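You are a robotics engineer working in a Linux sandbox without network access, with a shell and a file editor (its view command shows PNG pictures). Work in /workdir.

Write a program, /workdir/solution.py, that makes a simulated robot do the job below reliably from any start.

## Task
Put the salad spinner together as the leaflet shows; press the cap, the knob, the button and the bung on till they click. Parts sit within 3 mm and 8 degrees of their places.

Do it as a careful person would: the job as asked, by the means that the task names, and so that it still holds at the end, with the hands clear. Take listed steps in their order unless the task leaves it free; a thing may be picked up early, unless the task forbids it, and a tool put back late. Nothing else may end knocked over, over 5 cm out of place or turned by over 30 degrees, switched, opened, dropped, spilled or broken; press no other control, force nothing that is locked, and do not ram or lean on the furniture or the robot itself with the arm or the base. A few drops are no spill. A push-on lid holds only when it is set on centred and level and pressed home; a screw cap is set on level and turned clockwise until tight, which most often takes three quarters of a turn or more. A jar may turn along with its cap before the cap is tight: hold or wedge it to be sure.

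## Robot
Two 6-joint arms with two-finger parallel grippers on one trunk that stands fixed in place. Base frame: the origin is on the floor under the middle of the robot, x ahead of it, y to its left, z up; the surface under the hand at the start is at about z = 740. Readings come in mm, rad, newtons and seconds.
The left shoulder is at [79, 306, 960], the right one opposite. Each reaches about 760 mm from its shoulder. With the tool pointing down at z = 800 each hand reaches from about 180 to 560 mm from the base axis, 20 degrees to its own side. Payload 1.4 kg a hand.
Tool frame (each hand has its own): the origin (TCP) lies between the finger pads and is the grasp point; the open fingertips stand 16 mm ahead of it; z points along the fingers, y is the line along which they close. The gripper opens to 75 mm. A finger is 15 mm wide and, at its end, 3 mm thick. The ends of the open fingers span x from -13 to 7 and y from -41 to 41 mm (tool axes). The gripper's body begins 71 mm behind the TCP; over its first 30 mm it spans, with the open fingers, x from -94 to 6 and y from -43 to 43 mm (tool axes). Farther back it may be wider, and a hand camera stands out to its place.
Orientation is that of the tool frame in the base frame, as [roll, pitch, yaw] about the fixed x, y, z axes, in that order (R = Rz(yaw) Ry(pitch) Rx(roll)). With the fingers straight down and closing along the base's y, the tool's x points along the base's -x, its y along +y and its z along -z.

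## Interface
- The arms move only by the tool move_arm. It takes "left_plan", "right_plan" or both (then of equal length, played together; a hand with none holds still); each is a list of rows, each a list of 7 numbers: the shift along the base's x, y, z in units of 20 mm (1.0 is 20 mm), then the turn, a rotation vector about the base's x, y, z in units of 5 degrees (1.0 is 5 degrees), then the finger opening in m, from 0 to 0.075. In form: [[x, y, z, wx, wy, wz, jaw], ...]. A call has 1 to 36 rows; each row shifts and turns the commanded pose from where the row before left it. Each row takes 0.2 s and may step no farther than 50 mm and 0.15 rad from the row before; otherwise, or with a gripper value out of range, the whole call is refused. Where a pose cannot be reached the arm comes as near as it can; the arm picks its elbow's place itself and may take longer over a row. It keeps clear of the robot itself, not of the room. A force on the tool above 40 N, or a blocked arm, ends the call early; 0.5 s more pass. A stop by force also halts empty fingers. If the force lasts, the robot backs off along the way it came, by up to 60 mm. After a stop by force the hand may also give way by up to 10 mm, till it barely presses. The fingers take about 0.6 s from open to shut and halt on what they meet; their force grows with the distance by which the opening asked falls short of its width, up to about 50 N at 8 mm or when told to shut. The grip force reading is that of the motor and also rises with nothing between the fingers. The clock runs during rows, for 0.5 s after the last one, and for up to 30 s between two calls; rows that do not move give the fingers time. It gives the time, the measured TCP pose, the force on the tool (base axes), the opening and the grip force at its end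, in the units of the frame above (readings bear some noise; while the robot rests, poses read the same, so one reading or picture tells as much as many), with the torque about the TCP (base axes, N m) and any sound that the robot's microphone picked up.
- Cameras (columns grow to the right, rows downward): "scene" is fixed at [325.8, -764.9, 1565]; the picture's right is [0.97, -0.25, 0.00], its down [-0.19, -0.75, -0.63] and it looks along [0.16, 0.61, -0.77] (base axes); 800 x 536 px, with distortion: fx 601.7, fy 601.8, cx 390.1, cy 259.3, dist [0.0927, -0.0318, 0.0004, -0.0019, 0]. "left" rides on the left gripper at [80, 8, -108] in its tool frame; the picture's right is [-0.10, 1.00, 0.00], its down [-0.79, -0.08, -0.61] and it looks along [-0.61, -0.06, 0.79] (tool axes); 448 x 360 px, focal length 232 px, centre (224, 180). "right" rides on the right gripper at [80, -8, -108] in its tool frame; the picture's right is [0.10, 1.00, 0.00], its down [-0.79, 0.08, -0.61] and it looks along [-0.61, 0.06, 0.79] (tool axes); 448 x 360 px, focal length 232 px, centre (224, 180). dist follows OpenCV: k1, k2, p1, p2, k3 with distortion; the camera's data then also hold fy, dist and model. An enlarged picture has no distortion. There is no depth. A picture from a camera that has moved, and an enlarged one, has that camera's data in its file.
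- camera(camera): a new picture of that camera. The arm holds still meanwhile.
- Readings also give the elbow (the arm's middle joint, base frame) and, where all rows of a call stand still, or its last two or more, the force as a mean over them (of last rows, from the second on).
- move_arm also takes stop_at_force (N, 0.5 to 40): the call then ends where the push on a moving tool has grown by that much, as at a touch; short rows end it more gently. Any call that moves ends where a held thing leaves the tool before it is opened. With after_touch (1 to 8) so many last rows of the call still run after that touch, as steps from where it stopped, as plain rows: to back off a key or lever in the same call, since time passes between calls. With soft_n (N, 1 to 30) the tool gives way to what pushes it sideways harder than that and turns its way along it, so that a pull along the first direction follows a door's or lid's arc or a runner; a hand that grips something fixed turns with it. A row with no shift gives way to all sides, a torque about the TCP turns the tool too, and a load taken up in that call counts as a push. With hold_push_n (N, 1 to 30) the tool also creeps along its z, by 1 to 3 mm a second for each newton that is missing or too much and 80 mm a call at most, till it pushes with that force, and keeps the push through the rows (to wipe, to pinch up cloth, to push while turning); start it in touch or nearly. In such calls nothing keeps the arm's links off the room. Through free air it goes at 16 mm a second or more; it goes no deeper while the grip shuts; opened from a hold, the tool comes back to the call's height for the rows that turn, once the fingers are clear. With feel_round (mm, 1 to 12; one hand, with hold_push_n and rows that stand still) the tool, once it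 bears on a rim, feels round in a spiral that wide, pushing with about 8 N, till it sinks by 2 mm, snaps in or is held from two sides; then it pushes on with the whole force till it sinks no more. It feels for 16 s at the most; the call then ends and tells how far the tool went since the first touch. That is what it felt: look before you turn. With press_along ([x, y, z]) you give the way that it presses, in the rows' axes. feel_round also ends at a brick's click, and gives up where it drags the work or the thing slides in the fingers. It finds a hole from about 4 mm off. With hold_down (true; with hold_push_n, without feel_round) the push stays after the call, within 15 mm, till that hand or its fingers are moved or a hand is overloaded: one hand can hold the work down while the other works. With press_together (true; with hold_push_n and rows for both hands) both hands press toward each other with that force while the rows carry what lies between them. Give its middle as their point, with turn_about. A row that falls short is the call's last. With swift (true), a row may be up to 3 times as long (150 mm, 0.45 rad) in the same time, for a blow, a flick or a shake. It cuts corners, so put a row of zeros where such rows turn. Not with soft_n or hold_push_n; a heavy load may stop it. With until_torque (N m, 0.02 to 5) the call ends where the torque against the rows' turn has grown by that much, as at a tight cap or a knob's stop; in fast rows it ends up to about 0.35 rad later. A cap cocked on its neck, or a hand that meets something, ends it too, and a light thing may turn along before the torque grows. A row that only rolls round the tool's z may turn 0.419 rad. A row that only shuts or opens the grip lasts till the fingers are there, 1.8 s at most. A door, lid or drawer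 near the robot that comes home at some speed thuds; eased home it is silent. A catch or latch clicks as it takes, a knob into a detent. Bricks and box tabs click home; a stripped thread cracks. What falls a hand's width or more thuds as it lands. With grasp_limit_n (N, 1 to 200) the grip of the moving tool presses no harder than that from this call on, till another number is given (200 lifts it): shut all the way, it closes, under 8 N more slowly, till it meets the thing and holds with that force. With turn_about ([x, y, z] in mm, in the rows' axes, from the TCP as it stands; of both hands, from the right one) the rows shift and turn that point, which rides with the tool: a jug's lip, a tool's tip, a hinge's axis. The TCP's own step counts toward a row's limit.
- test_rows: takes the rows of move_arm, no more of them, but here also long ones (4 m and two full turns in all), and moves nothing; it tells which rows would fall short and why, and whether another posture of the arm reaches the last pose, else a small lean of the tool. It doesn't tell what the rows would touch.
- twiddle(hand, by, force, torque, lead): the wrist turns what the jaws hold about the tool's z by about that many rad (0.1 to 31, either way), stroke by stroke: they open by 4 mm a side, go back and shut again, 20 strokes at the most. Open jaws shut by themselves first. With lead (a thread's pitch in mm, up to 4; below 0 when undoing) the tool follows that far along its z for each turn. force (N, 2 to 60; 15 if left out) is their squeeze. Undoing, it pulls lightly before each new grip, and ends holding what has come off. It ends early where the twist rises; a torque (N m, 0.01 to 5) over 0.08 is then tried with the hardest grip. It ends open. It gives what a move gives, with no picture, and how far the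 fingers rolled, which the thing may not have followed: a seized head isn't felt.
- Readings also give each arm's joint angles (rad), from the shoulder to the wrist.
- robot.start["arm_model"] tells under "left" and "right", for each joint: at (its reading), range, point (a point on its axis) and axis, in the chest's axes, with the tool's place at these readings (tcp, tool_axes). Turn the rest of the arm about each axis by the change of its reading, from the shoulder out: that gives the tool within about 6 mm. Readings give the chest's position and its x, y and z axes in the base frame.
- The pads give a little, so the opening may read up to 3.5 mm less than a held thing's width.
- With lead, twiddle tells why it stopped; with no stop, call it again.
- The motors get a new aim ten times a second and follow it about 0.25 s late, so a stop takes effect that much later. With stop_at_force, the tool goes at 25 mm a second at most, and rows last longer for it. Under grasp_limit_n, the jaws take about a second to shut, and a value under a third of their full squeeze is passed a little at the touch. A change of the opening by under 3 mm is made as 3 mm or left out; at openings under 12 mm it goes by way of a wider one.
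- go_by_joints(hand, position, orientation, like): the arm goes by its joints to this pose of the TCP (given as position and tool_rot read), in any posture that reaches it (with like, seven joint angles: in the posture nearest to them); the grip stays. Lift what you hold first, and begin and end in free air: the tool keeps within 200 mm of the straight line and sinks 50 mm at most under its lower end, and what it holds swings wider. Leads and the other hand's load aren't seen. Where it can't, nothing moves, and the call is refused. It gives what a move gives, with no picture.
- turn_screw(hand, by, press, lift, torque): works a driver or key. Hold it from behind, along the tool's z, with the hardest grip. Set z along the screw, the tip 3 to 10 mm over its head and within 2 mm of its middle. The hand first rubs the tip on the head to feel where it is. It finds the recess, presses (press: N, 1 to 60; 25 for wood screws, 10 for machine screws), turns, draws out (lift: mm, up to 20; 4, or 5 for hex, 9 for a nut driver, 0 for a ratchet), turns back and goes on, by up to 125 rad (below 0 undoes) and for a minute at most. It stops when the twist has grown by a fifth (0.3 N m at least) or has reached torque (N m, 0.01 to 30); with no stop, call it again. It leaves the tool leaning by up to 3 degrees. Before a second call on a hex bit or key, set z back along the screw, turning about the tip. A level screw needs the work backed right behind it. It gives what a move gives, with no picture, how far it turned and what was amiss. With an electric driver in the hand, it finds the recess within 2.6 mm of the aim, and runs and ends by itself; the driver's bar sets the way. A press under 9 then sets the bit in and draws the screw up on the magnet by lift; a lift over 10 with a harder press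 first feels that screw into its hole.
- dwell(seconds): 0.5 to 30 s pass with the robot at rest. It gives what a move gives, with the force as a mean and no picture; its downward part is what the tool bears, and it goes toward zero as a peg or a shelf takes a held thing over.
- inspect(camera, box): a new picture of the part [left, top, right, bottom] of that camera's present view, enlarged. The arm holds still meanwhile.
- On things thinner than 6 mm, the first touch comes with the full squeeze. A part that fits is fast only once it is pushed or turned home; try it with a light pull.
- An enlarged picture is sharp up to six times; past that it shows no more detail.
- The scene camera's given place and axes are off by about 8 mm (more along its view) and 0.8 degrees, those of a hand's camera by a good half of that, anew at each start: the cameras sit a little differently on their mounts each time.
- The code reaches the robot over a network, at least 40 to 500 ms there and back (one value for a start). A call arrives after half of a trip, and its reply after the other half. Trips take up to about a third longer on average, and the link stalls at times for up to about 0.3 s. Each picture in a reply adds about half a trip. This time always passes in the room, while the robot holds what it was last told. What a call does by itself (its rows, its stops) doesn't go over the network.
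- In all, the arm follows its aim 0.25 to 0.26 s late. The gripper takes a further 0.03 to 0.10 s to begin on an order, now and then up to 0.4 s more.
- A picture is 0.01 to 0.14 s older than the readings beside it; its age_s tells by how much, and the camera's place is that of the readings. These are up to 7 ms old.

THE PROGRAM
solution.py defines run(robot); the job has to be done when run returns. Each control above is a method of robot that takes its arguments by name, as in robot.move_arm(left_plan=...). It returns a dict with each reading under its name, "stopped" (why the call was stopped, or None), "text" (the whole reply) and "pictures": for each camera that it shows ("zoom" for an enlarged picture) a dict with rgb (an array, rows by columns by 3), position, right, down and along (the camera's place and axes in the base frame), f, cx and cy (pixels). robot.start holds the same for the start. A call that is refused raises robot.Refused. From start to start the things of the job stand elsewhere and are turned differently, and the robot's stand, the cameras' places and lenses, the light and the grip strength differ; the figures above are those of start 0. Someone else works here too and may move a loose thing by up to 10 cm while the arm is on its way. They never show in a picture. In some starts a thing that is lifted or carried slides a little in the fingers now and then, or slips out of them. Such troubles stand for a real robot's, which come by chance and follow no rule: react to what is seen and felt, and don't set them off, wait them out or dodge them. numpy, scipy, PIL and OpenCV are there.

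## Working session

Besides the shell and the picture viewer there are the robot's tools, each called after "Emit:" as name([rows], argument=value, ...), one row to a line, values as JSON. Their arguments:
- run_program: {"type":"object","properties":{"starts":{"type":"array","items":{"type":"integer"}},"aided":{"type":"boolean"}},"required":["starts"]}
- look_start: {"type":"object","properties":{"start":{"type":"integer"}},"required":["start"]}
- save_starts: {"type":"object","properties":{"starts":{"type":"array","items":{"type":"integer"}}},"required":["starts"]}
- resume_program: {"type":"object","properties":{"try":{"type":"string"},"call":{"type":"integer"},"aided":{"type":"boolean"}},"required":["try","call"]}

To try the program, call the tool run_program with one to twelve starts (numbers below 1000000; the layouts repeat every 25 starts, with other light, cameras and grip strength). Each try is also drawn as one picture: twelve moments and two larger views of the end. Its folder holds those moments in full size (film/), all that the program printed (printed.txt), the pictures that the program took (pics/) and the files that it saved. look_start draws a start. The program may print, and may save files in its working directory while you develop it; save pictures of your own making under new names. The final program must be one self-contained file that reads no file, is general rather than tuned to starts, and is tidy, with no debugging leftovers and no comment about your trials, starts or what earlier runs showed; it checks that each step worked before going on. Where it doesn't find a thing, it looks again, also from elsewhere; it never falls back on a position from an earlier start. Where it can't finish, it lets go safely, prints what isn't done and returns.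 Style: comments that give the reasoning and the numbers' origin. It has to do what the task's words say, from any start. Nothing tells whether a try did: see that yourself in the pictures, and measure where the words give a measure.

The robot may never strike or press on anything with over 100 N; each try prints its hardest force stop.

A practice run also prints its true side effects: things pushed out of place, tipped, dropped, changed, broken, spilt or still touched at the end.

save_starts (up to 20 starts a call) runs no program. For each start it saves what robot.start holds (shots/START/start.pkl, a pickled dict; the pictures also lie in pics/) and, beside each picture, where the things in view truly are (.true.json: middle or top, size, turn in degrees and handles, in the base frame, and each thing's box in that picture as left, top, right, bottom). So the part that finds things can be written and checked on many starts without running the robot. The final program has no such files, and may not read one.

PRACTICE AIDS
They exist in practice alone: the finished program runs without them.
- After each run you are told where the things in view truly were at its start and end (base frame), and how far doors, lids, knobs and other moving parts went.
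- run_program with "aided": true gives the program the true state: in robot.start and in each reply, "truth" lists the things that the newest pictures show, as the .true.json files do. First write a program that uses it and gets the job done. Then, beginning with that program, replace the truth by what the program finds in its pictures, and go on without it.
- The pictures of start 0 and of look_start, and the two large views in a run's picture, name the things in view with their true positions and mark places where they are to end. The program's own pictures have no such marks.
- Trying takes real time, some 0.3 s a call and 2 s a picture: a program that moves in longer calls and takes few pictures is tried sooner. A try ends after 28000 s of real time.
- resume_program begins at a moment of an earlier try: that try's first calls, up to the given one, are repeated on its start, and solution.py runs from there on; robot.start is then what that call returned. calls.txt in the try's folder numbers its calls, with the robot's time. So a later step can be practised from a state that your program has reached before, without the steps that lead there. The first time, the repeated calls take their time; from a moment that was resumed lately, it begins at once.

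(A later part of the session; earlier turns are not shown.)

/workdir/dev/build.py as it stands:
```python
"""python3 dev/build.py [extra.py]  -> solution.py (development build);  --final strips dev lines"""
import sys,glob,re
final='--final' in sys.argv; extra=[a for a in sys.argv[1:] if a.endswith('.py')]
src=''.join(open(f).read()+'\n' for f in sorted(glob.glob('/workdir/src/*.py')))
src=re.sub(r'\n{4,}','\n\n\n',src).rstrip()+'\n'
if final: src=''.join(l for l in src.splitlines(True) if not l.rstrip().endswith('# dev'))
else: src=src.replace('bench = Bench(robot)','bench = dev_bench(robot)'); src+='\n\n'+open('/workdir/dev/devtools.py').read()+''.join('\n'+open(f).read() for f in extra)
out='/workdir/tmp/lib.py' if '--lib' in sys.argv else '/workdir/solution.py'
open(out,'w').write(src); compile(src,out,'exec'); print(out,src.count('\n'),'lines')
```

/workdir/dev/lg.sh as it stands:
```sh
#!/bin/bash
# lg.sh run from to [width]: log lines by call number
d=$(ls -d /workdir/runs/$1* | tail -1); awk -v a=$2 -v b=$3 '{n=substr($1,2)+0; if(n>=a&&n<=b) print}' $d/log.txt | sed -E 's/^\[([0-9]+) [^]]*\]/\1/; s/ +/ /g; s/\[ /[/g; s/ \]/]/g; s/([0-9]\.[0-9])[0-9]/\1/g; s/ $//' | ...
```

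```bash
cd /workdir && dev/lg.sh 046_start199 1 999 200 | grep -v -E "^[0-9]+ (fit|meas|view)" | grep -E "move l|truth|board|err|plate|bowl" | head -50 | cut -c1-220
```

```text
2 move l 17 [-215.6 167.4 22.3] -> [82. 559.8 1005.5] F [-0.6 2. 0.4] w 74.9 0.0
6 clue scene bowl [540. -406. 798.] -> lid 1.6 3.9 [573.4 -383.3 752.5] tilt 0
7 clue scene bowl [798. -248. 798.] -> plate 0.8 0.6 [832.9 -190.3 745.9] tilt 1
8 clue scene plate [798. -242. 785.1] -> bowl 0.8 0.6 [835.4 -158.9 738.4] tilt 1
9 clue scene plate [406. -380. 785.1] -> bowl 0.0 0.0
13 move l 22 [239.7 -368.7 -67.6] -> [319.9 193. 937.5] F [1.1 -0.1 1.1] w 74.9 0.0
17 clue left bowl [360. 168. 798.] -> plate 1.7 2.8 [377.9 159.8 747.0] tilt 1
22 clue left bowl [200. 98. 798.] -> bowl 0.0 0.0
23 clue left bowl [606. -36. 798.] -> bowl 0.0 0.0
25 move l 9 [54.0 36.4 -25.4] -> [375.3 230.3 912.8] F [0.4 -0.2 0.1] w 74.9 0.1
27 clue left bowl [512. -102. 798.] -> bowl 0.8 1.3 [505.9 -63.2 738.2] tilt 1
29 clue left bowl [512. -102. 798.] -> bowl 0.9 1.4 [506.4 -62.2 739.1] tilt 1
31 move l 28 [-295.4 336.1 97.8] -> [82.9 563.7 1008.2] F [0.7 2.3 0.8] w 55.1 0.1
45 clue right bowl [710. -252. 798.] -> bowl 1.1 1.2 [789.3 -129.9 745.6] tilt 5
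46 clue right bowl [474. 22. 798.] -> bowl 0.0 0.0
48 clue right bowl [710. -252. 798.] -> bowl 1.0 1.2 [796.3 -122.4 744.2] tilt 4
49 clue right bowl [474. 22. 798.] -> bowl 0.0 0.0
55 clue scene bowl [798. -262. 798.] -> bowl 0.8 0.6 [809.7 -109.5 742.1] tilt 1
56 clue scene bowl [390. -390. 798.] -> bowl 0.0 0.0
60 clue right bowl [702. -218. 798.] -> bowl 0.9 0.7 [811.6 -177.3 729.7] tilt 2
61 clue right bowl [500. 18. 798.] -> bowl 1.1 1.8 [504.0 -54.7 732.2] tilt 0
65 move l 21 [218.6 -432.9 -41.6] -> [297.4 134.1 967.6] F [-0.4 0.2 -0.4] w 74.9 0.0
67 clue left bowl [552. -48. 798.] -> bowl 1.3 2.1 [506.0 -64.1 729.4] tilt 1
67 board 0.4980361097440943 [508. 216. 748.]
67 board 0.4535923274483265 [512. -336. 748.]
70 move l 21 [-222.8 431.1 38.2] -> [76. 561.6 1005.8] F [0.1 1.8 1.7] w 74.9 0.0
111 move l 29 [238.7 -502.8 -170.0] -> [314.2 59.5 837.4] F [-1.8 1.5 -0.5] w 74.9 0.1
118 move l 12 [74.3 204.8 5.6] -> [390.5 266. 843.5] F [0.1 0.3 0.9] w 74.9 0.1
124 move l 13 [213.9 203.8 -14.7] -> [602.5 469. 830.1] F [0.4 -0.4 1.2] w 74.9 0.1
127 move l 22 [-529.0 97.7 178.7] -> [74.6 564.5 1004.5] F [0.5 1.4 1.3] w 74.9 0.1
134 FOUND bowl[509. -57. 790.]t0 basket[585. 285. 787.]t0 plate[377. 165. 786.]t0 lid[572. -381. 761.]t0 sun[728. -342. 750.]t0 planet[332. -301. 751.]t136 planet[509. -225. 757.]t0 planet[576. -248. 
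```

```bash
cd /workdir && python3 dev/build.py --final --lib; python3 dev/names.py tmp/lib.py | grep -v "UNDEFINED top" | head; python3 dev/build.py --final; grep -c DEV solution.py; awk 'length>120' solution.py | wc -l; cp solution.py tmp/final_047.py; rm -rf tmp/src_047; cp -r src tmp/src_047; python3 dev/build.py --lib; diff tmp/final_044.py solution.py
```

```text
/workdir/tmp/lib.py 2697 lines
unused top []
unused local edges {'eye'}
unused attrs set()
/workdir/solution.py 2697 lines
0
0
/workdir/tmp/lib.py 2869 lines
1432,1434c1432,1439
<         """Swings the arm out to its side, where it hides nothing and is in nobody's way."""
<         way = np.sign(ARM_BASE[arm.side][1]) * 85 * DEG
<         goal = pose(ARM_BASE[arm.side]) @ about(2, way) @ pose((260, 0, 45)) @ leaning(0, 10 * DEG)
---
>         """Swings the arm out to its side, where it is in nobody's way. If it would hide the table
>         from the scene camera there, it swings on, nearly to the first joint's stop."""
>         eye, table = self.scene.mount[:3, 3], MAP[50:250:25, 175:675:25].reshape(-1, 3) + UP * BOARD_Z
>         for way in np.sign(ARM_BASE[arm.side][1]) * np.radians([85, 108]):
>             goal = pose(ARM_BASE[arm.side]) @ about(2, way) @ pose((260, 0, 45)) @ leaning(0, 10 * DEG)
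>             links = map(inverse, links_at(arm.side, joints_for(arm.side, goal))[1:3])
>             if all(ARM_LINK.blocks(put(back, table), put(back, eye), margin=5).mean() < 0.1 for back in links):
>                 break
1852,1853c1857,1859
<         near = sorted((part.middle for part in large if part.known), key=lambda middle: norm(middle - base))
<         aim = np.mean(near[:2] or [(450, base[1] / 2, BOARD_Z)], axis=0)
---
>         # It looks at the two nearest large parts; failing those, at its own half of the table.
>         near = [part.middle for part in large if part.known and norm(part.middle - base) < 700]
>         aim = np.mean([*sorted(near, key=lambda at: norm(at - base)), (400, base[1] / 2, BOARD_Z)][:2], axis=0)
1917a1924,1925
>         # While a large part is missing, the hand keeps well above it, which also gets all of it into the picture.
>         above = 130 * UP * any(part.shape.large and not part.known for part in parts)
1920c1928
<             if view := bench.bring_camera(arm, grid[patch], 70 * DEG):
---
>             if view := bench.bring_camera(arm, grid[patch] + above, 70 * DEG):
```

Emit:
run_program(starts=[199,202,204,205,206,208])

```text
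start 199: the program ran to its end; ended at 1320 s after 893 calls; force stops 0; side effects: none; picture: runs/047_start199/film.png
truly, at the start (base frame, mm): spinner bowl middle [508.0, -60.0, 790.0], turned -90.0 degrees; spinner basket middle [586.0, 280.0, 787.0], turned -90.0 degrees; drive plate middle [379.0, 161.0, 785.0], turned -101.0 degrees; spinner lid middle [570.0, -383.0, 761.0], turned -90.0 degrees; small gear middle [726.0, -345.0, 749.0], turned 67.0 degrees; planet gear middle [574.0, -250.0, 757.0], turned 27.0 degrees; planet gear middle [508.0, -228.0, 757.0], turned -90.0 degrees; planet gear middle [330.0, -301.0, 754.0], turned -128.0 degrees; crank wheel middle [349.0, -439.0, 768.0], turned -82.0 degrees; spacer collar middle [371.0, -246.0, 752.0], turned -40.0 degrees; centre cap middle [378.0, -298.0, 755.0], turned -90.0 degrees; crank knob middle [664.0, -22.0, 751.0], turned -160.0 degrees; brake button middle [358.0, 340.0, 759.0], turned 26.0 degrees; bung middle [382.0, 290.0, 759.0], turned -10.0 degrees; gear board middle [508.0, -338.0, 744.0], turned -90.0 degrees; basket board middle [508.0, 218.0, 744.0], turned -90.0 degrees
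truly, at the end (base frame, mm): spinner bowl middle [411.0, -101.0, 790.0], turned -89.0 degrees; spinner lid middle [409.0, -101.0, 846.0], turned -90.0 degrees; crank wheel middle [410.0, -101.0, 864.0], turned -134.0 degrees; spacer collar middle [410.0, -101.0, 885.0], turned -77.0 degrees; brake plunger middle [410.0, -28.0, 855.0], turned 87.0 degrees; centre cap middle [410.0, -101.0, 898.0], turned -60.0 degrees; crank knob middle [386.0, -126.0, 894.0], turned 99.0 degrees; brake button middle [409.0, -28.0, 861.0], turned -53.0 degrees; bung middle [410.0, -174.0, 857.0], turned -53.0 degrees
Fitting the lid: the lid is not where it was.
The salad spinner is put together.

start 202: the program ran to its end; ended at 950 s after 841 calls; force stops 0; side effects: none; picture: runs/047_start202/film.png
truly, at the start (base frame, mm): spinner bowl middle [408.0, -10.0, 790.0], turned -90.0 degrees; spinner basket middle [561.0, 340.0, 787.0], turned -28.0 degrees; drive plate middle [313.0, 209.0, 785.0], turned -93.0 degrees; spinner lid middle [470.0, -333.0, 761.0], turned -90.0 degrees; small gear middle [556.0, -153.0, 757.0], turned 175.0 degrees; planet gear middle [473.0, -178.0, 757.0], turned -90.0 degrees; planet gear middle [397.0, -182.0, 757.0], turned -167.0 degrees; planet gear middle [255.0, -156.0, 757.0], turned -93.0 degrees; crank wheel middle [287.0, -393.0, 768.0], turned -69.0 degrees; spacer collar middle [328.0, -244.0, 752.0], turned -99.0 degrees; brake plunger middle [484.0, 135.0, 759.0], turned -175.0 degrees; centre cap middle [283.0, -224.0, 755.0], turned 143.0 degrees; crank knob middle [530.0, 51.0, 751.0], turned 105.0 degrees; brake button middle [292.0, 431.0, 757.0], turned -109.0 degrees; bung middle [253.0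, 359.0, 759.0], turned -158.0 degrees; basket board middle [394.0, 268.0, 744.0], turned -93.0 degrees
truly, at the end (base frame, mm): spinner bowl middle [408.0, -10.0, 790.0], turned -90.0 degrees; spinner lid middle [408.0, -8.0, 846.0], turned -89.0 degrees; crank wheel middle [409.0, -8.0, 864.0], turned -140.0 degrees; spacer collar middle [408.0, -8.0, 885.0], turned -106.0 degrees; centre cap middle [409.0, -9.0, 898.0], turned -167.0 degrees; crank knob middle [383.0, -30.0, 894.0], turned -148.0 degrees; brake button middle [407.0, 65.0, 861.0], turned 104.0 degrees; bung middle [410.0, -81.0, 858.0], turned -15.0 degrees; checked napkin middle [337.0, -571.0, 765.0], its own corners [[318.0, -631.0, 741.0], [420.0, -560.0, 742.0], [396.0, -631.0, 787.0], [244.0, -585.0, 741.0]], 17% lying open
The salad spinner is put together.

start 204: the program ran to its end; ended at 1039 s after 895 calls; force stops 0; side effects: none; picture: runs/047_start204/film.png
truly, at the start (base frame, mm): spinner bowl middle [489.0, -68.0, 790.0], turned 95.0 degrees; spinner basket middle [486.0, 280.0, 787.0], turned -90.0 degrees; drive plate middle [330.0, 156.0, 785.0], turned -90.0 degrees; spinner lid middle [465.0, -360.0, 761.0], turned -90.0 degrees; small gear middle [524.0, -194.0, 757.0], turned -1.0 degrees; planet gear middle [560.0, -233.0, 757.0], turned 90.0 degrees; planet gear middle [274.0, -212.0, 757.0], turned 160.0 degrees; planet gear middle [405.0, -204.0, 757.0], turned 39.0 degrees; crank wheel middle [267.0, -412.0, 768.0], turned -78.0 degrees; spacer collar middle [325.0, -312.0, 752.0], turned -120.0 degrees; brake plunger middle [480.0, 79.0, 759.0], turned -92.0 degrees; centre cap middle [284.0, -294.0, 755.0], turned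 -90.0 degrees; crank knob middle [529.0, 27.0, 751.0], turned 92.0 degrees; brake button middle [352.0, 355.0, 759.0], turned -28.0 degrees; bung middle [255.0, 317.0, 759.0], turned 145.0 degrees; gear board middle [414.0, -335.0, 744.0], turned -90.0 degrees
truly, at the end (base frame, mm): spinner bowl middle [405.0, -51.0, 790.0], turned 103.0 degrees; spinner lid middle [405.0, -51.0, 846.0], turned -88.0 degrees; crank wheel middle [405.0, -51.0, 864.0], turned -136.0 degrees; spacer collar middle [405.0, -51.0, 885.0], turned -34.0 degrees; brake plunger middle [403.0, 22.0, 855.0], turned -31.0 degrees; centre cap middle [406.0, -51.0, 898.0], turned -56.0 degrees; crank knob middle [381.0, -74.0, 894.0], turned -160.0 degrees; brake button middle [402.0, 22.0, 861.0], turned -104.0 degrees; bung middle [408.0, -124.0, 858.0], turned 66.0 degrees; checked napkin middle [337.0, -621.0, 765.0], its own corners [[318.0, -681.0, 741.0], [420.0, -609.0, 742.0], [396.0, -681.0, 787.0], [245.0, -635.0, 741.0]], 17% lying open
The salad spinner is put together.

start 205: the program ran to its end; ended at 1266 s after 976 calls; force stops 0; side effects: none; picture: runs/047_start205/film.png
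truly, at the start (base frame, mm): spinner bowl middle [508.0, 40.0, 790.0], turned -90.0 degrees; spinner basket middle [586.0, 380.0, 787.0], turned -90.0 degrees; drive plate middle [430.0, 256.0, 785.0], turned -90.0 degrees; spinner lid middle [570.0, -283.0, 761.0], turned -90.0 degrees; small gear middle [590.0, -105.0, 757.0], turned 143.0 degrees; planet gear middle [576.0, -156.0, 757.0], turned 9.0 degrees; planet gear middle [473.0, -107.0, 757.0], turned 131.0 degrees; planet gear middle [359.0, -138.0, 757.0], turned -57.0 degrees; crank wheel middle [405.0, -365.0, 768.0], turned -84.0 degrees; spacer collar middle [433.0, -208.0, 752.0], turned -90.0 degrees; brake plunger middle [582.0, 196.0, 759.0], turned 34.0 degrees; centre cap middle [378.0, -198.0, 755.0], turned -90.0 degrees; crank knob middle [641.0, 70.0, 751.0], turned 35.0 degrees; brake button middle [371.0, 479.0, 756.0], turned 125.0 degrees; bung middle [454.0, 429.0, 759.0], turned -147.0 degrees; gear board middle [508.0, -238.0, 744.0], turned -90.0 degrees
truly, at the end (base frame, mm): spinner bowl middle [410.0, 30.0, 790.0], turned -96.0 degrees; spinner lid middle [410.0, 31.0, 846.0], turned -85.0 degrees; crank wheel middle [411.0, 31.0, 864.0], turned -138.0 degrees; spacer collar middle [410.0, 31.0, 885.0], turned -59.0 degrees; centre cap middle [411.0, 30.0, 898.0], turned -67.0 degrees; crank knob middle [386.0, 8.0, 894.0], turned 125.0 degrees; brake button middle [404.0, 103.0, 861.0], turned 19.0 degrees; bung middle [416.0, -42.0, 858.0], turned 159.0 degrees; checked napkin middle [437.0, -521.0, 765.0], its own corners [[418.0, -581.0, 741.0], [520.0, -510.0, 742.0], [496.0, -581.0, 787.0], [344.0, -535.0, 741.0]], 17% lying open
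Fitting the lid: the lid is not where it was.
The salad spinner is put together.

start 206: the program ran to its end; ended at 999 s after 882 calls; force stops 0; side effects: none; picture: runs/047_start206/film.png
truly, at the start (base frame, mm): spinner bowl middle [458.0, -10.0, 790.0], turned -90.0 degrees; spinner basket middle [536.0, 330.0, 787.0], turned -90.0 degrees; drive plate middle [380.0, 206.0, 785.0], turned -90.0 degrees; spinner lid middle [520.0, -333.0, 761.0], turned -90.0 degrees; small gear middle [570.0, -186.0, 757.0], turned -138.0 degrees; planet gear middle [523.0, -178.0, 757.0], turned -90.0 degrees; planet gear middle [366.0, -141.0, 757.0], turned -73.0 degrees; planet gear middle [284.0, -264.0, 755.0], turned -167.0 degrees; crank wheel middle [350.0, -363.0, 768.0], turned -90.0 degrees; spacer collar middle [378.0, -229.0, 752.0], turned 126.0 degrees; brake plunger middle [543.0, 107.0, 751.0], turned 161.0 degrees; centre cap middle [325.0, -200.0, 755.0], turned 147.0 degrees; crank knob middle [632.0, 69.0, 751.0], turned -28.0 degrees; brake button middle [390.0, 375.0, 759.0], turned 119.0 degrees; bung middle [336.0, 340.0, 759.0], turned 132.0 degrees; gear board middle [458.0, -288.0, 744.0], turned -90.0 degrees
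truly, at the end (base frame, mm): spinner bowl middle [458.0, -10.0, 790.0], turned -90.0 degrees; spinner lid middle [459.0, -11.0, 846.0], turned -86.0 degrees; crank wheel middle [458.0, -10.0, 864.0], turned -141.0 degrees; spacer collar middle [458.0, -10.0, 885.0], turned 144.0 degrees; centre cap middle [458.0, -10.0, 898.0], turned 173.0 degrees; crank knob middle [432.0, -31.0, 894.0], turned -144.0 degrees; brake button middle [454.0, 62.0, 861.0], turned 52.0 degrees; bung middle [463.0, -83.0, 858.0], turned 44.0 degrees; checked napkin middle [387.0, -571.0, 765.0], its own corners [[368.0, -631.0, 741.0], [470.0, -560.0, 742.0], [446.0, -631.0, 787.0], [294.0, -585.0, 741.0]], 17% lying open
Fitting the basket: the basket is not where it was.
The salad spinner is put together.

start 208: the program ran to its end; ended at 995 s after 899 calls; force stops 0; side effects: none; picture: runs/047_start208/film.png
truly, at the start (base frame, mm): spinner bowl middle [458.0, -10.0, 790.0], turned -90.0 degrees; spinner basket middle [610.0, 340.0, 787.0], turned 39.0 degrees; drive plate middle [342.0, 198.0, 785.0], turned 178.0 degrees; spinner lid middle [520.0, -333.0, 761.0], turned -90.0 degrees; small gear middle [607.0, -139.0, 757.0], turned 96.0 degrees; planet gear middle [523.0, -178.0, 757.0], turned -90.0 degrees; planet gear middle [451.0, -148.0, 757.0], turned -45.0 degrees; planet gear middle [317.0, -245.0, 757.0], turned -54.0 degrees; crank wheel middle [305.0, -396.0, 768.0], turned -178.0 degrees; spacer collar middle [344.0, -194.0, 752.0], turned -142.0 degrees; brake plunger middle [633.0, 71.0, 751.0], turned -8.0 degrees; centre cap middle [392.0, -437.0, 755.0], turned 72.0 degrees; crank knob middle [583.0, 66.0, 751.0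], turned 134.0 degrees; brake button middle [392.0, 414.0, 759.0], turned -114.0 degrees; bung middle [334.0, 337.0, 759.0], turned 92.0 degrees; gear board middle [458.0, -288.0, 744.0], turned -90.0 degrees
truly, at the end (base frame, mm): spinner bowl middle [387.0, -17.0, 790.0], turned -98.0 degrees; spinner lid middle [387.0, -18.0, 846.0], turned -90.0 degrees; crank wheel middle [387.0, -17.0, 864.0], turned -136.0 degrees; spacer collar middle [387.0, -17.0, 885.0], turned -169.0 degrees; centre cap middle [386.0, -17.0, 898.0], turned 127.0 degrees; crank knob middle [362.0, -41.0, 894.0], turned 58.0 degrees; brake button middle [387.0, 55.0, 861.0], turned 167.0 degrees; bung middle [387.0, -91.0, 858.0], turned 12.0 degrees; checked napkin middle [387.0, -571.0, 765.0], its own corners [[368.0, -631.0, 741.0], [470.0, -560.0, 742.0], [446.0, -631.0, 787.0], [294.0, -585.0, 741.0]], 17% lying open
Fitting the planet: the planet slipped out of the fingers.
Fitting the collar: the collar slipped out of the fingers.
The salad spinner is put together.
```

```bash
cd /workdir; cmp solution.py tmp/final_047.py && echo same; wc solution.py; ls runs 2>/dev/null | tail -3; ls
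```

```text
same
  2697  18177 139313 solution.py
047_start205
047_start206
047_start208
dev
pics
runs
shots
solution.py
src
start0
tmp
```

Emit:
run_program(starts=[209,210,212,213,214])

```text
start 209: the program ran to its end; ended at 1213 s after 1024 calls; force stops 0; side effects: none; picture: runs/048_start209/film.png
truly, at the start (base frame, mm): spinner bowl middle [528.0, 45.0, 790.0], turned -86.0 degrees; spinner basket middle [630.0, 380.0, 787.0], turned 81.0 degrees; drive plate middle [430.0, 256.0, 785.0], turned -90.0 degrees; spinner lid middle [570.0, -283.0, 761.0], turned -90.0 degrees; small gear middle [628.0, -103.0, 757.0], turned 72.0 degrees; planet gear middle [643.0, -151.0, 757.0], turned -163.0 degrees; planet gear middle [455.0, -82.0, 756.0], turned 116.0 degrees; planet gear middle [330.0, -185.0, 754.0], turned 152.0 degrees; crank wheel middle [366.0, -322.0, 768.0], turned 106.0 degrees; spacer collar middle [430.0, -175.0, 752.0], turned 149.0 degrees; brake plunger middle [592.0, 190.0, 759.0], turned -100.0 degrees; centre cap middle [378.0, -198.0, 755.0], turned -90.0 degrees; crank knob middle [654.0, 179.0, 759.0], turned -152.0 degrees; brake button middle [381.0, 466.0, 759.0], turned 63.0 degrees; bung middle [461.0, 438.0, 759.0], turned -26.0 degrees; gear board middle [508.0, -238.0, 744.0], turned -90.0 degrees
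truly, at the end (base frame, mm): spinner bowl middle [424.0, 60.0, 790.0], turned -95.0 degrees; spinner lid middle [424.0, 61.0, 846.0], turned -91.0 degrees; crank wheel middle [424.0, 61.0, 864.0], turned -135.0 degrees; spacer collar middle [424.0, 61.0, 885.0], turned 162.0 degrees; centre cap middle [424.0, 61.0, 898.0], turned -75.0 degrees; crank knob middle [400.0, 38.0, 894.0], turned -130.0 degrees; brake button middle [426.0, 134.0, 861.0], turned -38.0 degrees; bung middle [422.0, -12.0, 858.0], turned -67.0 degrees; checked napkin middle [437.0, -521.0, 765.0], its own corners [[418.0, -581.0, 741.0], [520.0, -509.0, 742.0], [496.0, -581.0, 787.0], [345.0, -535.0, 741.0]], 17% lying open
Fitting the planet: the hand has met something on its way to the planet.
Fitting the planet: the planet has slid to the fingertips.
Fitting the planet: the planet is not between the fingers.
The salad spinner is put together.

start 210: the program ran to its end; ended at 1385 s after 983 calls; force stops 0; side effects: none; picture: runs/048_start210/film.png
truly, at the start (base frame, mm): spinner bowl middle [508.0, -60.0, 790.0], turned -90.0 degrees; spinner basket middle [646.0, 262.0, 787.0], turned 92.0 degrees; drive plate middle [419.0, 158.0, 785.0], turned -90.0 degrees; spinner lid middle [570.0, -383.0, 761.0], turned -90.0 degrees; small gear middle [701.0, -231.0, 750.0], turned 87.0 degrees; planet gear middle [587.0, -190.0, 757.0], turned -61.0 degrees; planet gear middle [473.0, -189.0, 757.0], turned 83.0 degrees; planet gear middle [345.0, -204.0, 757.0], turned 23.0 degrees; crank wheel middle [350.0, -413.0, 768.0], turned 58.0 degrees; spacer collar middle [433.0, -308.0, 752.0], turned -90.0 degrees; brake plunger middle [555.0, 57.0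, 751.0], turned 77.0 degrees; centre cap middle [403.0, -261.0, 755.0], turned 110.0 degrees; crank knob middle [604.0, 77.0, 759.0], turned 162.0 degrees; brake button middle [434.0, 357.0, 759.0], turned -133.0 degrees; bung middle [362.0, 365.0, 759.0], turned -70.0 degrees; gear board middle [508.0, -338.0, 744.0], turned -90.0 degrees
truly, at the end (base frame, mm): spinner bowl middle [402.0, -58.0, 790.0], turned -86.0 degrees; spinner lid middle [403.0, -58.0, 846.0], turned -84.0 degrees; crank wheel middle [403.0, -59.0, 864.0], turned -135.0 degrees; spacer collar middle [403.0, -58.0, 885.0], turned -37.0 degrees; centre cap middle [403.0, -58.0, 898.0], turned 171.0 degrees; crank knob middle [379.0, -83.0, 894.0], turned 49.0 degrees; brake button middle [395.0, 15.0, 861.0], turned 164.0 degrees; bung middle [411.0, -130.0, 858.0], turned -145.0 degrees; checked napkin middle [437.0, -621.0, 765.0], its own corners [[418.0, -681.0, 741.0], [520.0, -609.0, 742.0], [496.0, -681.0, 787.0], [345.0, -635.0, 741.0]], 17% lying open
Fitting the cap: the cap is not where it was.
The salad spinner is put together.

start 212: the program ran to its end; ended at 1046 s after 893 calls; force stops 0; side effects: none; picture: runs/048_start212/film.png
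truly, at the start (base frame, mm): spinner bowl middle [528.0, -111.0, 790.0], turned -171.0 degrees; spinner basket middle [593.0, 248.0, 787.0], turned 61.0 degrees; drive plate middle [380.0, 106.0, 785.0], turned -90.0 degrees; spinner lid middle [520.0, -433.0, 761.0], turned -90.0 degrees; small gear middle [595.0, -308.0, 757.0], turned -48.0 degrees; planet gear middle [543.0, -263.0, 757.0], turned -123.0 degrees; planet gear middle [294.0, -242.0, 757.0], turned -68.0 degrees; planet gear middle [367.0, -282.0, 757.0], turned -12.0 degrees; crank wheel middle [320.0, -465.0, 768.0], turned -122.0 degrees; spacer collar middle [383.0, -358.0, 752.0], turned -90.0 degrees; brake plunger middle [514.0, 21.0, 759.0], turned 154.0 degrees; centre cap middle [320.0, -337.0, 755.0], turned -155.0 degrees; crank knob middle [607.0, 54.0, 759.0], turned 178.0 degrees; brake button middle [433.0, 327.0, 757.0], turned -120.0 degrees; bung middle [310.0, 292.0, 759.0], turned 136.0 degrees; gear board middle [458.0, -388.0, 744.0], turned -90.0 degrees
truly, at the end (base frame, mm): spinner bowl middle [469.0, -120.0, 790.0], turned -173.0 degrees; spinner lid middle [469.0, -120.0, 846.0], turned -89.0 degrees; crank wheel middle [469.0, -120.0, 864.0], turned -135.0 degrees; spacer collar middle [469.0, -120.0, 885.0], turned -56.0 degrees; brake plunger middle [468.0, -47.0, 855.0], turned 164.0 degrees; centre cap middle [470.0, -120.0, 898.0], turned -82.0 degrees; crank knob middle [445.0, -144.0, 894.0], turned 80.0 degrees; brake button middle [469.0, -47.0, 861.0], turned 154.0 degrees; bung middle [470.0, -193.0, 858.0], turned 75.0 degrees; checked napkin middle [387.0, -671.0, 765.0], its own corners [[368.0, -731.0, 741.0], [470.0, -660.0, 742.0], [446.0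, -731.0, 787.0], [294.0, -685.0, 741.0]], 17% lying open
The salad spinner is put together.

start 213: the program ran to its end; ended at 1352 s after 942 calls; force stops 0; side effects: none; picture: runs/048_start213/film.png
truly, at the start (base frame, mm): spinner bowl middle [508.0, 20.0, 790.0], turned -91.0 degrees; spinner basket middle [586.0, 381.0, 787.0], turned -91.0 degrees; drive plate middle [429.0, 258.0, 785.0], turned -91.0 degrees; spinner lid middle [570.0, -283.0, 761.0], turned -90.0 degrees; small gear middle [673.0, -135.0, 757.0], turned 165.0 degrees; planet gear middle [573.0, -128.0, 757.0], turned -90.0 degrees; planet gear middle [333.0, -160.0, 755.0], turned 169.0 degrees; planet gear middle [443.0, -128.0, 757.0], turned -90.0 degrees; crank wheel middle [371.0, -307.0, 768.0], turned -159.0 degrees; spacer collar middle [429.0, -168.0, 752.0], turned -13.0 degrees; brake plunger middle [649.0, 65.0, 751.0], turned 160.0 degrees; centre cap middle [378.0, -198.0, 755.0], turned -90.0 degrees; crank knob middle [649.0, 122.0, 751.0], turned 103.0 degrees; brake button middle [384.0, 470.0, 759.0], turned 26.0 degrees; bung middle [464.0, 480.0, 754.0], turned -46.0 degrees; basket board middle [508.0, 319.0, 744.0], turned -91.0 degrees
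truly, at the end (base frame, mm): spinner bowl middle [407.0, 14.0, 790.0], turned -91.0 degrees; spinner lid middle [408.0, 13.0, 846.0], turned -86.0 degrees; crank wheel middle [408.0, 14.0, 864.0], turned -136.0 degrees; spacer collar middle [408.0, 14.0, 885.0], turned 4.0 degrees; centre cap middle [408.0, 14.0, 898.0], turned -73.0 degrees; crank knob middle [384.0, -10.0, 894.0], turned 66.0 degrees; brake button middle [403.0, 86.0, 861.0], turned -60.0 degrees; bung middle [412.0, -60.0, 858.0], turned -102.0 degrees; checked napkin middle [437.0, -521.0, 765.0], its own corners [[418.0, -581.0, 741.0], [520.0, -510.0, 742.0], [496.0, -581.0, 787.0], [344.0, -535.0, 741.0]], 17% lying open
Fitting the planet: the planet is not where it was.
The salad spinner is put together.

start 214: the program ran to its end; ended at 1333 s after 1133 calls; force stops 0; side effects: none; picture: runs/048_start214/film.png
truly, at the start (base frame, mm): spinner bowl middle [529.0, 50.0, 790.0], turned 94.0 degrees; spinner basket middle [604.0, 408.0, 787.0], turned 93.0 degrees; drive plate middle [384.0, 262.0, 785.0], turned 73.0 degrees; spinner lid middle [570.0, -283.0, 761.0], turned -90.0 degrees; small gear middle [620.0, -109.0, 757.0], turned -90.0 degrees; planet gear middle [590.0, -155.0, 757.0], turned -15.0 degrees; planet gear middle [424.0, -80.0, 755.0], turned -165.0 degrees; planet gear middle [348.0, -121.0, 757.0], turned -180.0 degrees; crank wheel middle [387.0, -370.0, 768.0], turned -87.0 degrees; spacer collar middle [386.0, -199.0, 752.0], turned -82.0 degrees; brake plunger middle [602.0, 175.0, 759.0], turned 74.0 degrees; centre cap middle [524.0, -157.0, 755.0], turned 13.0 degrees; crank knob middle [669.0, 190.0, 758.0], turned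 -63.0 degrees; brake button middle [355.0, 482.0, 756.0], turned 153.0 degrees; bung middle [449.0, 461.0, 759.0], turned -70.0 degrees; gear board middle [508.0, -238.0, 744.0], turned -90.0 degrees
truly, at the end (base frame, mm): spinner bowl middle [393.0, 70.0, 790.0], turned 94.0 degrees; spinner lid middle [392.0, 71.0, 846.0], turned -68.0 degrees; crank wheel middle [392.0, 71.0, 864.0], turned -119.0 degrees; centre cap middle [392.0, 71.0, 898.0], turned 63.0 degrees; crank knob middle [376.0, 41.0, 894.0], turned -124.0 degrees; brake button middle [365.0, 139.0, 861.0], turned -42.0 degrees; bung middle [419.0, 4.0, 858.0], turned -148.0 degrees; checked napkin middle [437.0, -521.0, 765.0], its own corners [[418.0, -581.0, 741.0], [520.0, -509.0, 742.0], [496.0, -581.0, 787.0], [345.0, -535.0, 741.0]], 17% lying open
Fitting the planet: the planet has not come to rest in its place.
Fitting the button: the button has not come to rest in its place.
The salad spinner is put together.
```

View /workdir/runs/048_start214/film.png

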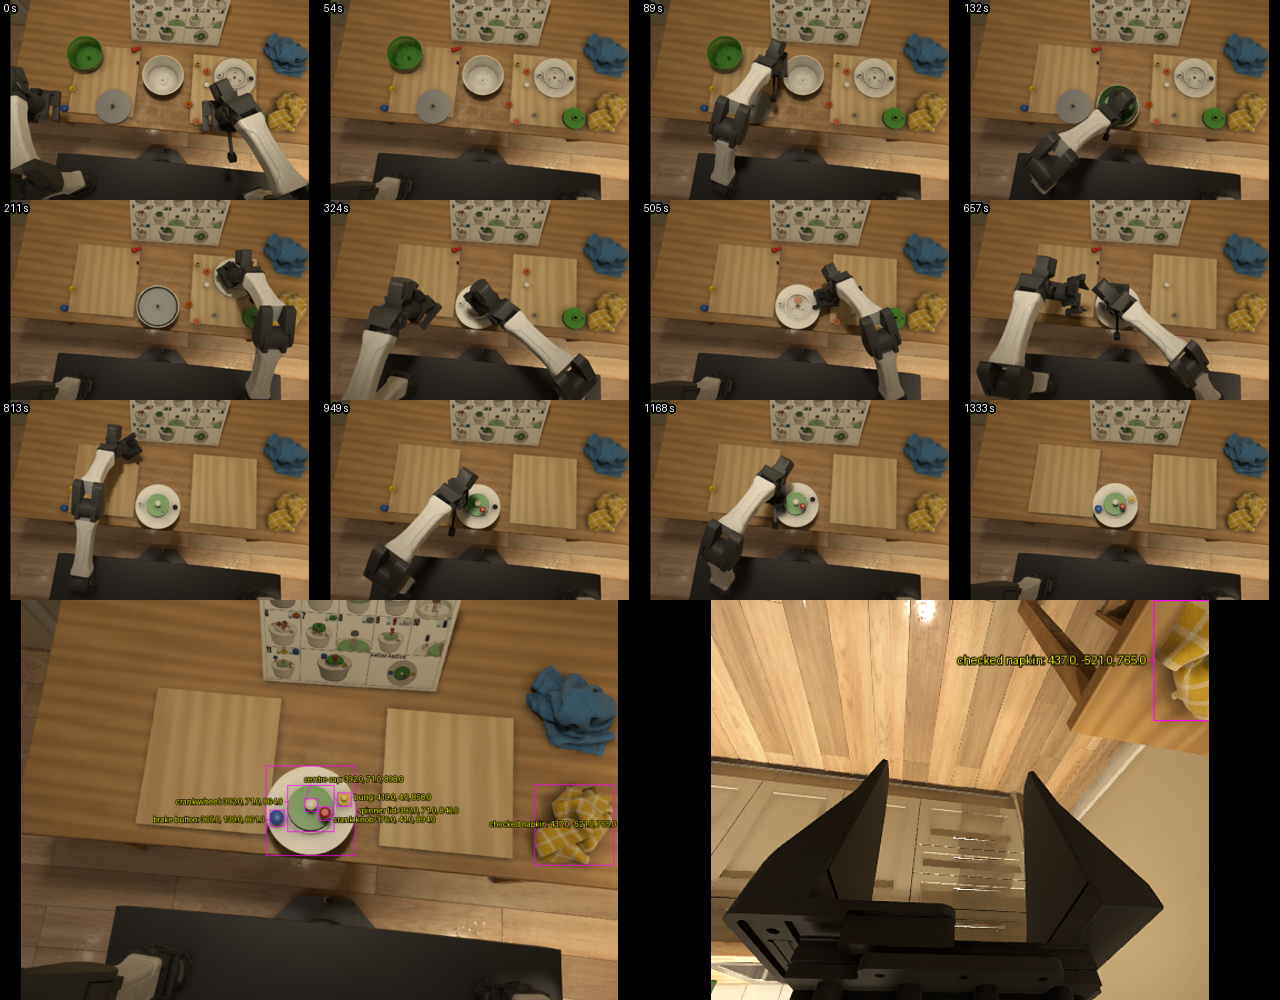

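View /workdir/runs/048_start209/film.png

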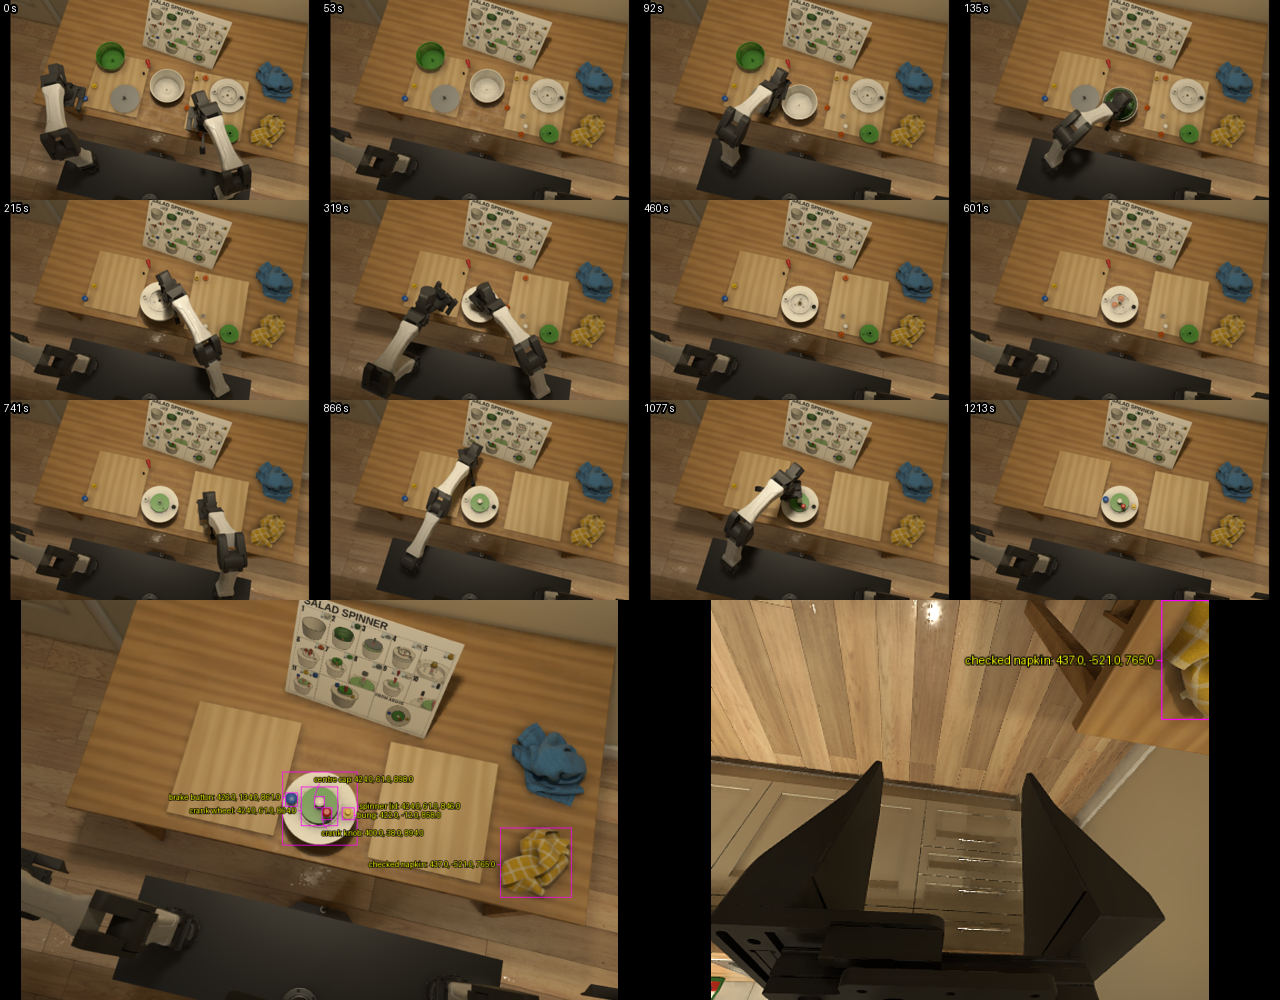

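```bash
cd /workdir; for d in runs/047_* runs/048_*; do echo "== $d"; cat $d/printed.txt; grep -c -i "click" $d/calls.txt; grep -i -E "thud|crack" $d/calls.txt | head; done; ls runs/048_start214; head -5 runs/048_start214/calls.txt
```

```text
== runs/047_start199
Fitting the lid: the lid is not where it was.
The salad spinner is put together.
0
== runs/047_start202
The salad spinner is put together.
0
== runs/047_start204
The salad spinner is put together.
0
== runs/047_start205
Fitting the lid: the lid is not where it was.
The salad spinner is put together.
0
== runs/047_start206
Fitting the basket: the basket is not where it was.
The salad spinner is put together.
0
== runs/047_start208
Fitting the planet: the planet slipped out of the fingers.
Fitting the collar: the collar slipped out of the fingers.
The salad spinner is put together.
0
== runs/048_start209
Fitting the planet: the hand has met something on its way to the planet.
Fitting the planet: the planet has slid to the fingertips.
Fitting the planet: the planet is not between the fingers.
The salad spinner is put together.
0
== runs/048_start210
Fitting the cap: the cap is not where it was.
The salad spinner is put together.
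0
== runs/048_start212
The salad spinner is put together.
0
== runs/048_start213
Fitting the planet: the planet is not where it was.
The salad spinner is put together.
0
== runs/048_start214
Fitting the planet: the planet has not come to rest in its place.
Fitting the button: the button has not come to rest in its place.
The salad spinner is put together.
0
calls.txt
film
film.png
pics
printed.txt
solution.py
1 0.1 s test_rows
2 4.2 s move_arm
3 4.4 s test_rows
4 8.9 s move_arm
5 9.1 s camera
```

```bash
cd /workdir; for s in 209 214; do ls runs/048_start$s/pics | grep -v json | wc -l; ls runs/048_start$s/pics | grep -v json | head -8; ls runs/048_start$s/film; done; cat dev/mont.py; grep -n "has not come to rest\|has met something\|slid to the fingertips\|not between the fingers" solution.py
```

```text
432
000_left.png
000_right.png
000_scene.png
006_scene.png
007_zoom.png
008_zoom.png
009_zoom.png
010_zoom.png
00_0s.png
01_53s.png
02_92s.png
03_135s.png
04_215s.png
05_319s.png
06_460s.png
07_601s.png
08_741s.png
09_866s.png
10_1077s.png
11_1213s.png
493
000_left.png
000_right.png
000_scene.png
006_scene.png
007_zoom.png
008_zoom.png
009_zoom.png
010_zoom.png
00_0s.png
01_54s.png
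02_89s.png
03_132s.png
04_211s.png
05_324s.png
06_505s.png
07_657s.png
08_813s.png
09_949s.png
10_1168s.png
11_1333s.png
import sys,cv2,numpy as np
# usage: mont.py out cols width files...
out,cols,w=sys.argv[1],int(sys.argv[2]),int(sys.argv[3])
ims=[]
for f in sys.argv[4:]:
    i=cv2.imread(f)
    if i is None: continue
    i=cv2.resize(i,(w,int(i.shape[0]*w/i.shape[1])),interpolation=cv2.INTER_AREA if w<i.shape[1] else cv2.INTER_CUBIC)
    cv2.putText(i,f.split('/')[-1][:-4],(3,14),0,0.5,(0,255,255),1,cv2.LINE_AA); ims.append(i)
h=max(i.shape[0] for i in ims)
ims=[np.pad(i,((0,h-i.shape[0]),(0,0),(0,0))) for i in ims]
while len(ims)%cols: ims.append(ims[0]*0)
cv2.imwrite(out,np.vstack([np.hstack(ims[k:k+cols]) for k in range(0,len(ims),cols)]))
2124:        raise Trouble(f"the {part.name} is not between the fingers")
2129:        raise Trouble(f"the hand has met something on its way to the {part.name}")
2145:        raise Trouble(f"the {part.name} has slid to the fingertips")
2376:            if self.height > seat.entry + 7:  # it has met something on the way down
2480:        raise Trouble(f"the {part.name} has not come to rest in its place")
```

```bash
cd /workdir; sed -n '/^def run(robot)/,$p' solution.py; grep -n "^def \|^class " solution.py | tail -60
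```

```text
def run(robot):
    """Does the whole job, and tells what is left undone."""
    bench = Bench(robot)
    seats = leaflet(bench)
    try:
        survey(bench)
        move_bowl(bench)
        assemble(bench, seats)
    except Exception as trouble:  # whatever has gone wrong, the hands are to be left safe
        print(f"Giving up: {trouble}.")
    withdraw(bench)
    missing = [seat.part.name for seat in seats if not seat.done]
    print("Not seen to be in place: " + ", ".join(missing) + "." if missing else "The salad spinner is put together.")
864:def strain(arm, T):
872:def body_points(arm):
884:class Obstacles:
925:class Grip:
961:def hand_across(lean, depth):
972:def grips_for(kind):
994:class Station:
1026:class Carry:
1060:def free_spots(part, obstacles):
1077:def rests_for(part, obstacles):
1093:def plan_carry(arms, part, source, target):
1107:def awkwardness(places, size, obstacles):
1122:def pushing_tools(arm, point):
1132:def pressing_tool(arm, point, obstacles):
1145:def plan_shove(arms, part, obstacles):
1188:def lifted(arm, T, height):
1193:def path_to(arm, goal, obstacles):
1230:def viewpoints(arm, points, obstacles, hidden_from, dip, besides):
1260:def rows_through(arm, poses):
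1265:def shortfall(reply):
1271:class Bench:
1564:def ramp(x, low, high):
1569:def colours_in(view):
1594:def paint(canvas, pixels):
1598:def unexplained(bench, view, colour):
1617:def mapped(view, image, height):
1626:def clues(bench, view, kind):
1641:def resting_tilts(kind):
1646:def leaning_attitudes():
1652:def best_spins(view, shape, T):
1662:class Sighting:
1766:def settle(bench, part):
1795:def spot(bench, view, parts):
1817:def board_slopes(bench, view):
1825:def find_boards(bench, slopes):
1847:def survey(bench):
1888:def search(bench, parts):
1935:def examine(bench, part):
1966:def check_work(bench, cameras):
1993:def follow_crank(bench, cameras):
2019:def review(bench, parts=()):
2046:class Seat:
2081:def leaflet(bench):
2102:def take(bench, part, carry):
2148:def check_load(bench, arm):
2159:def put_by(bench, arm, goal):
2184:def sweep(bench, arm, start, shift):
2193:def shove(bench, part):
2211:def level_lid(bench, seat):
2241:def centre_shaft(bench):
2250:class Fitting:
2523:def resting_places(bench, carry, part):
2535:def free_hands(bench, carry):
2552:def make_room(bench):
2581:def move_bowl(bench):
2604:def plan_for(bench, seat, failed):
2621:def mount(bench, seat):
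2655:def assemble(bench, seats):
2672:def withdraw(bench):
2685:def run(robot):
```

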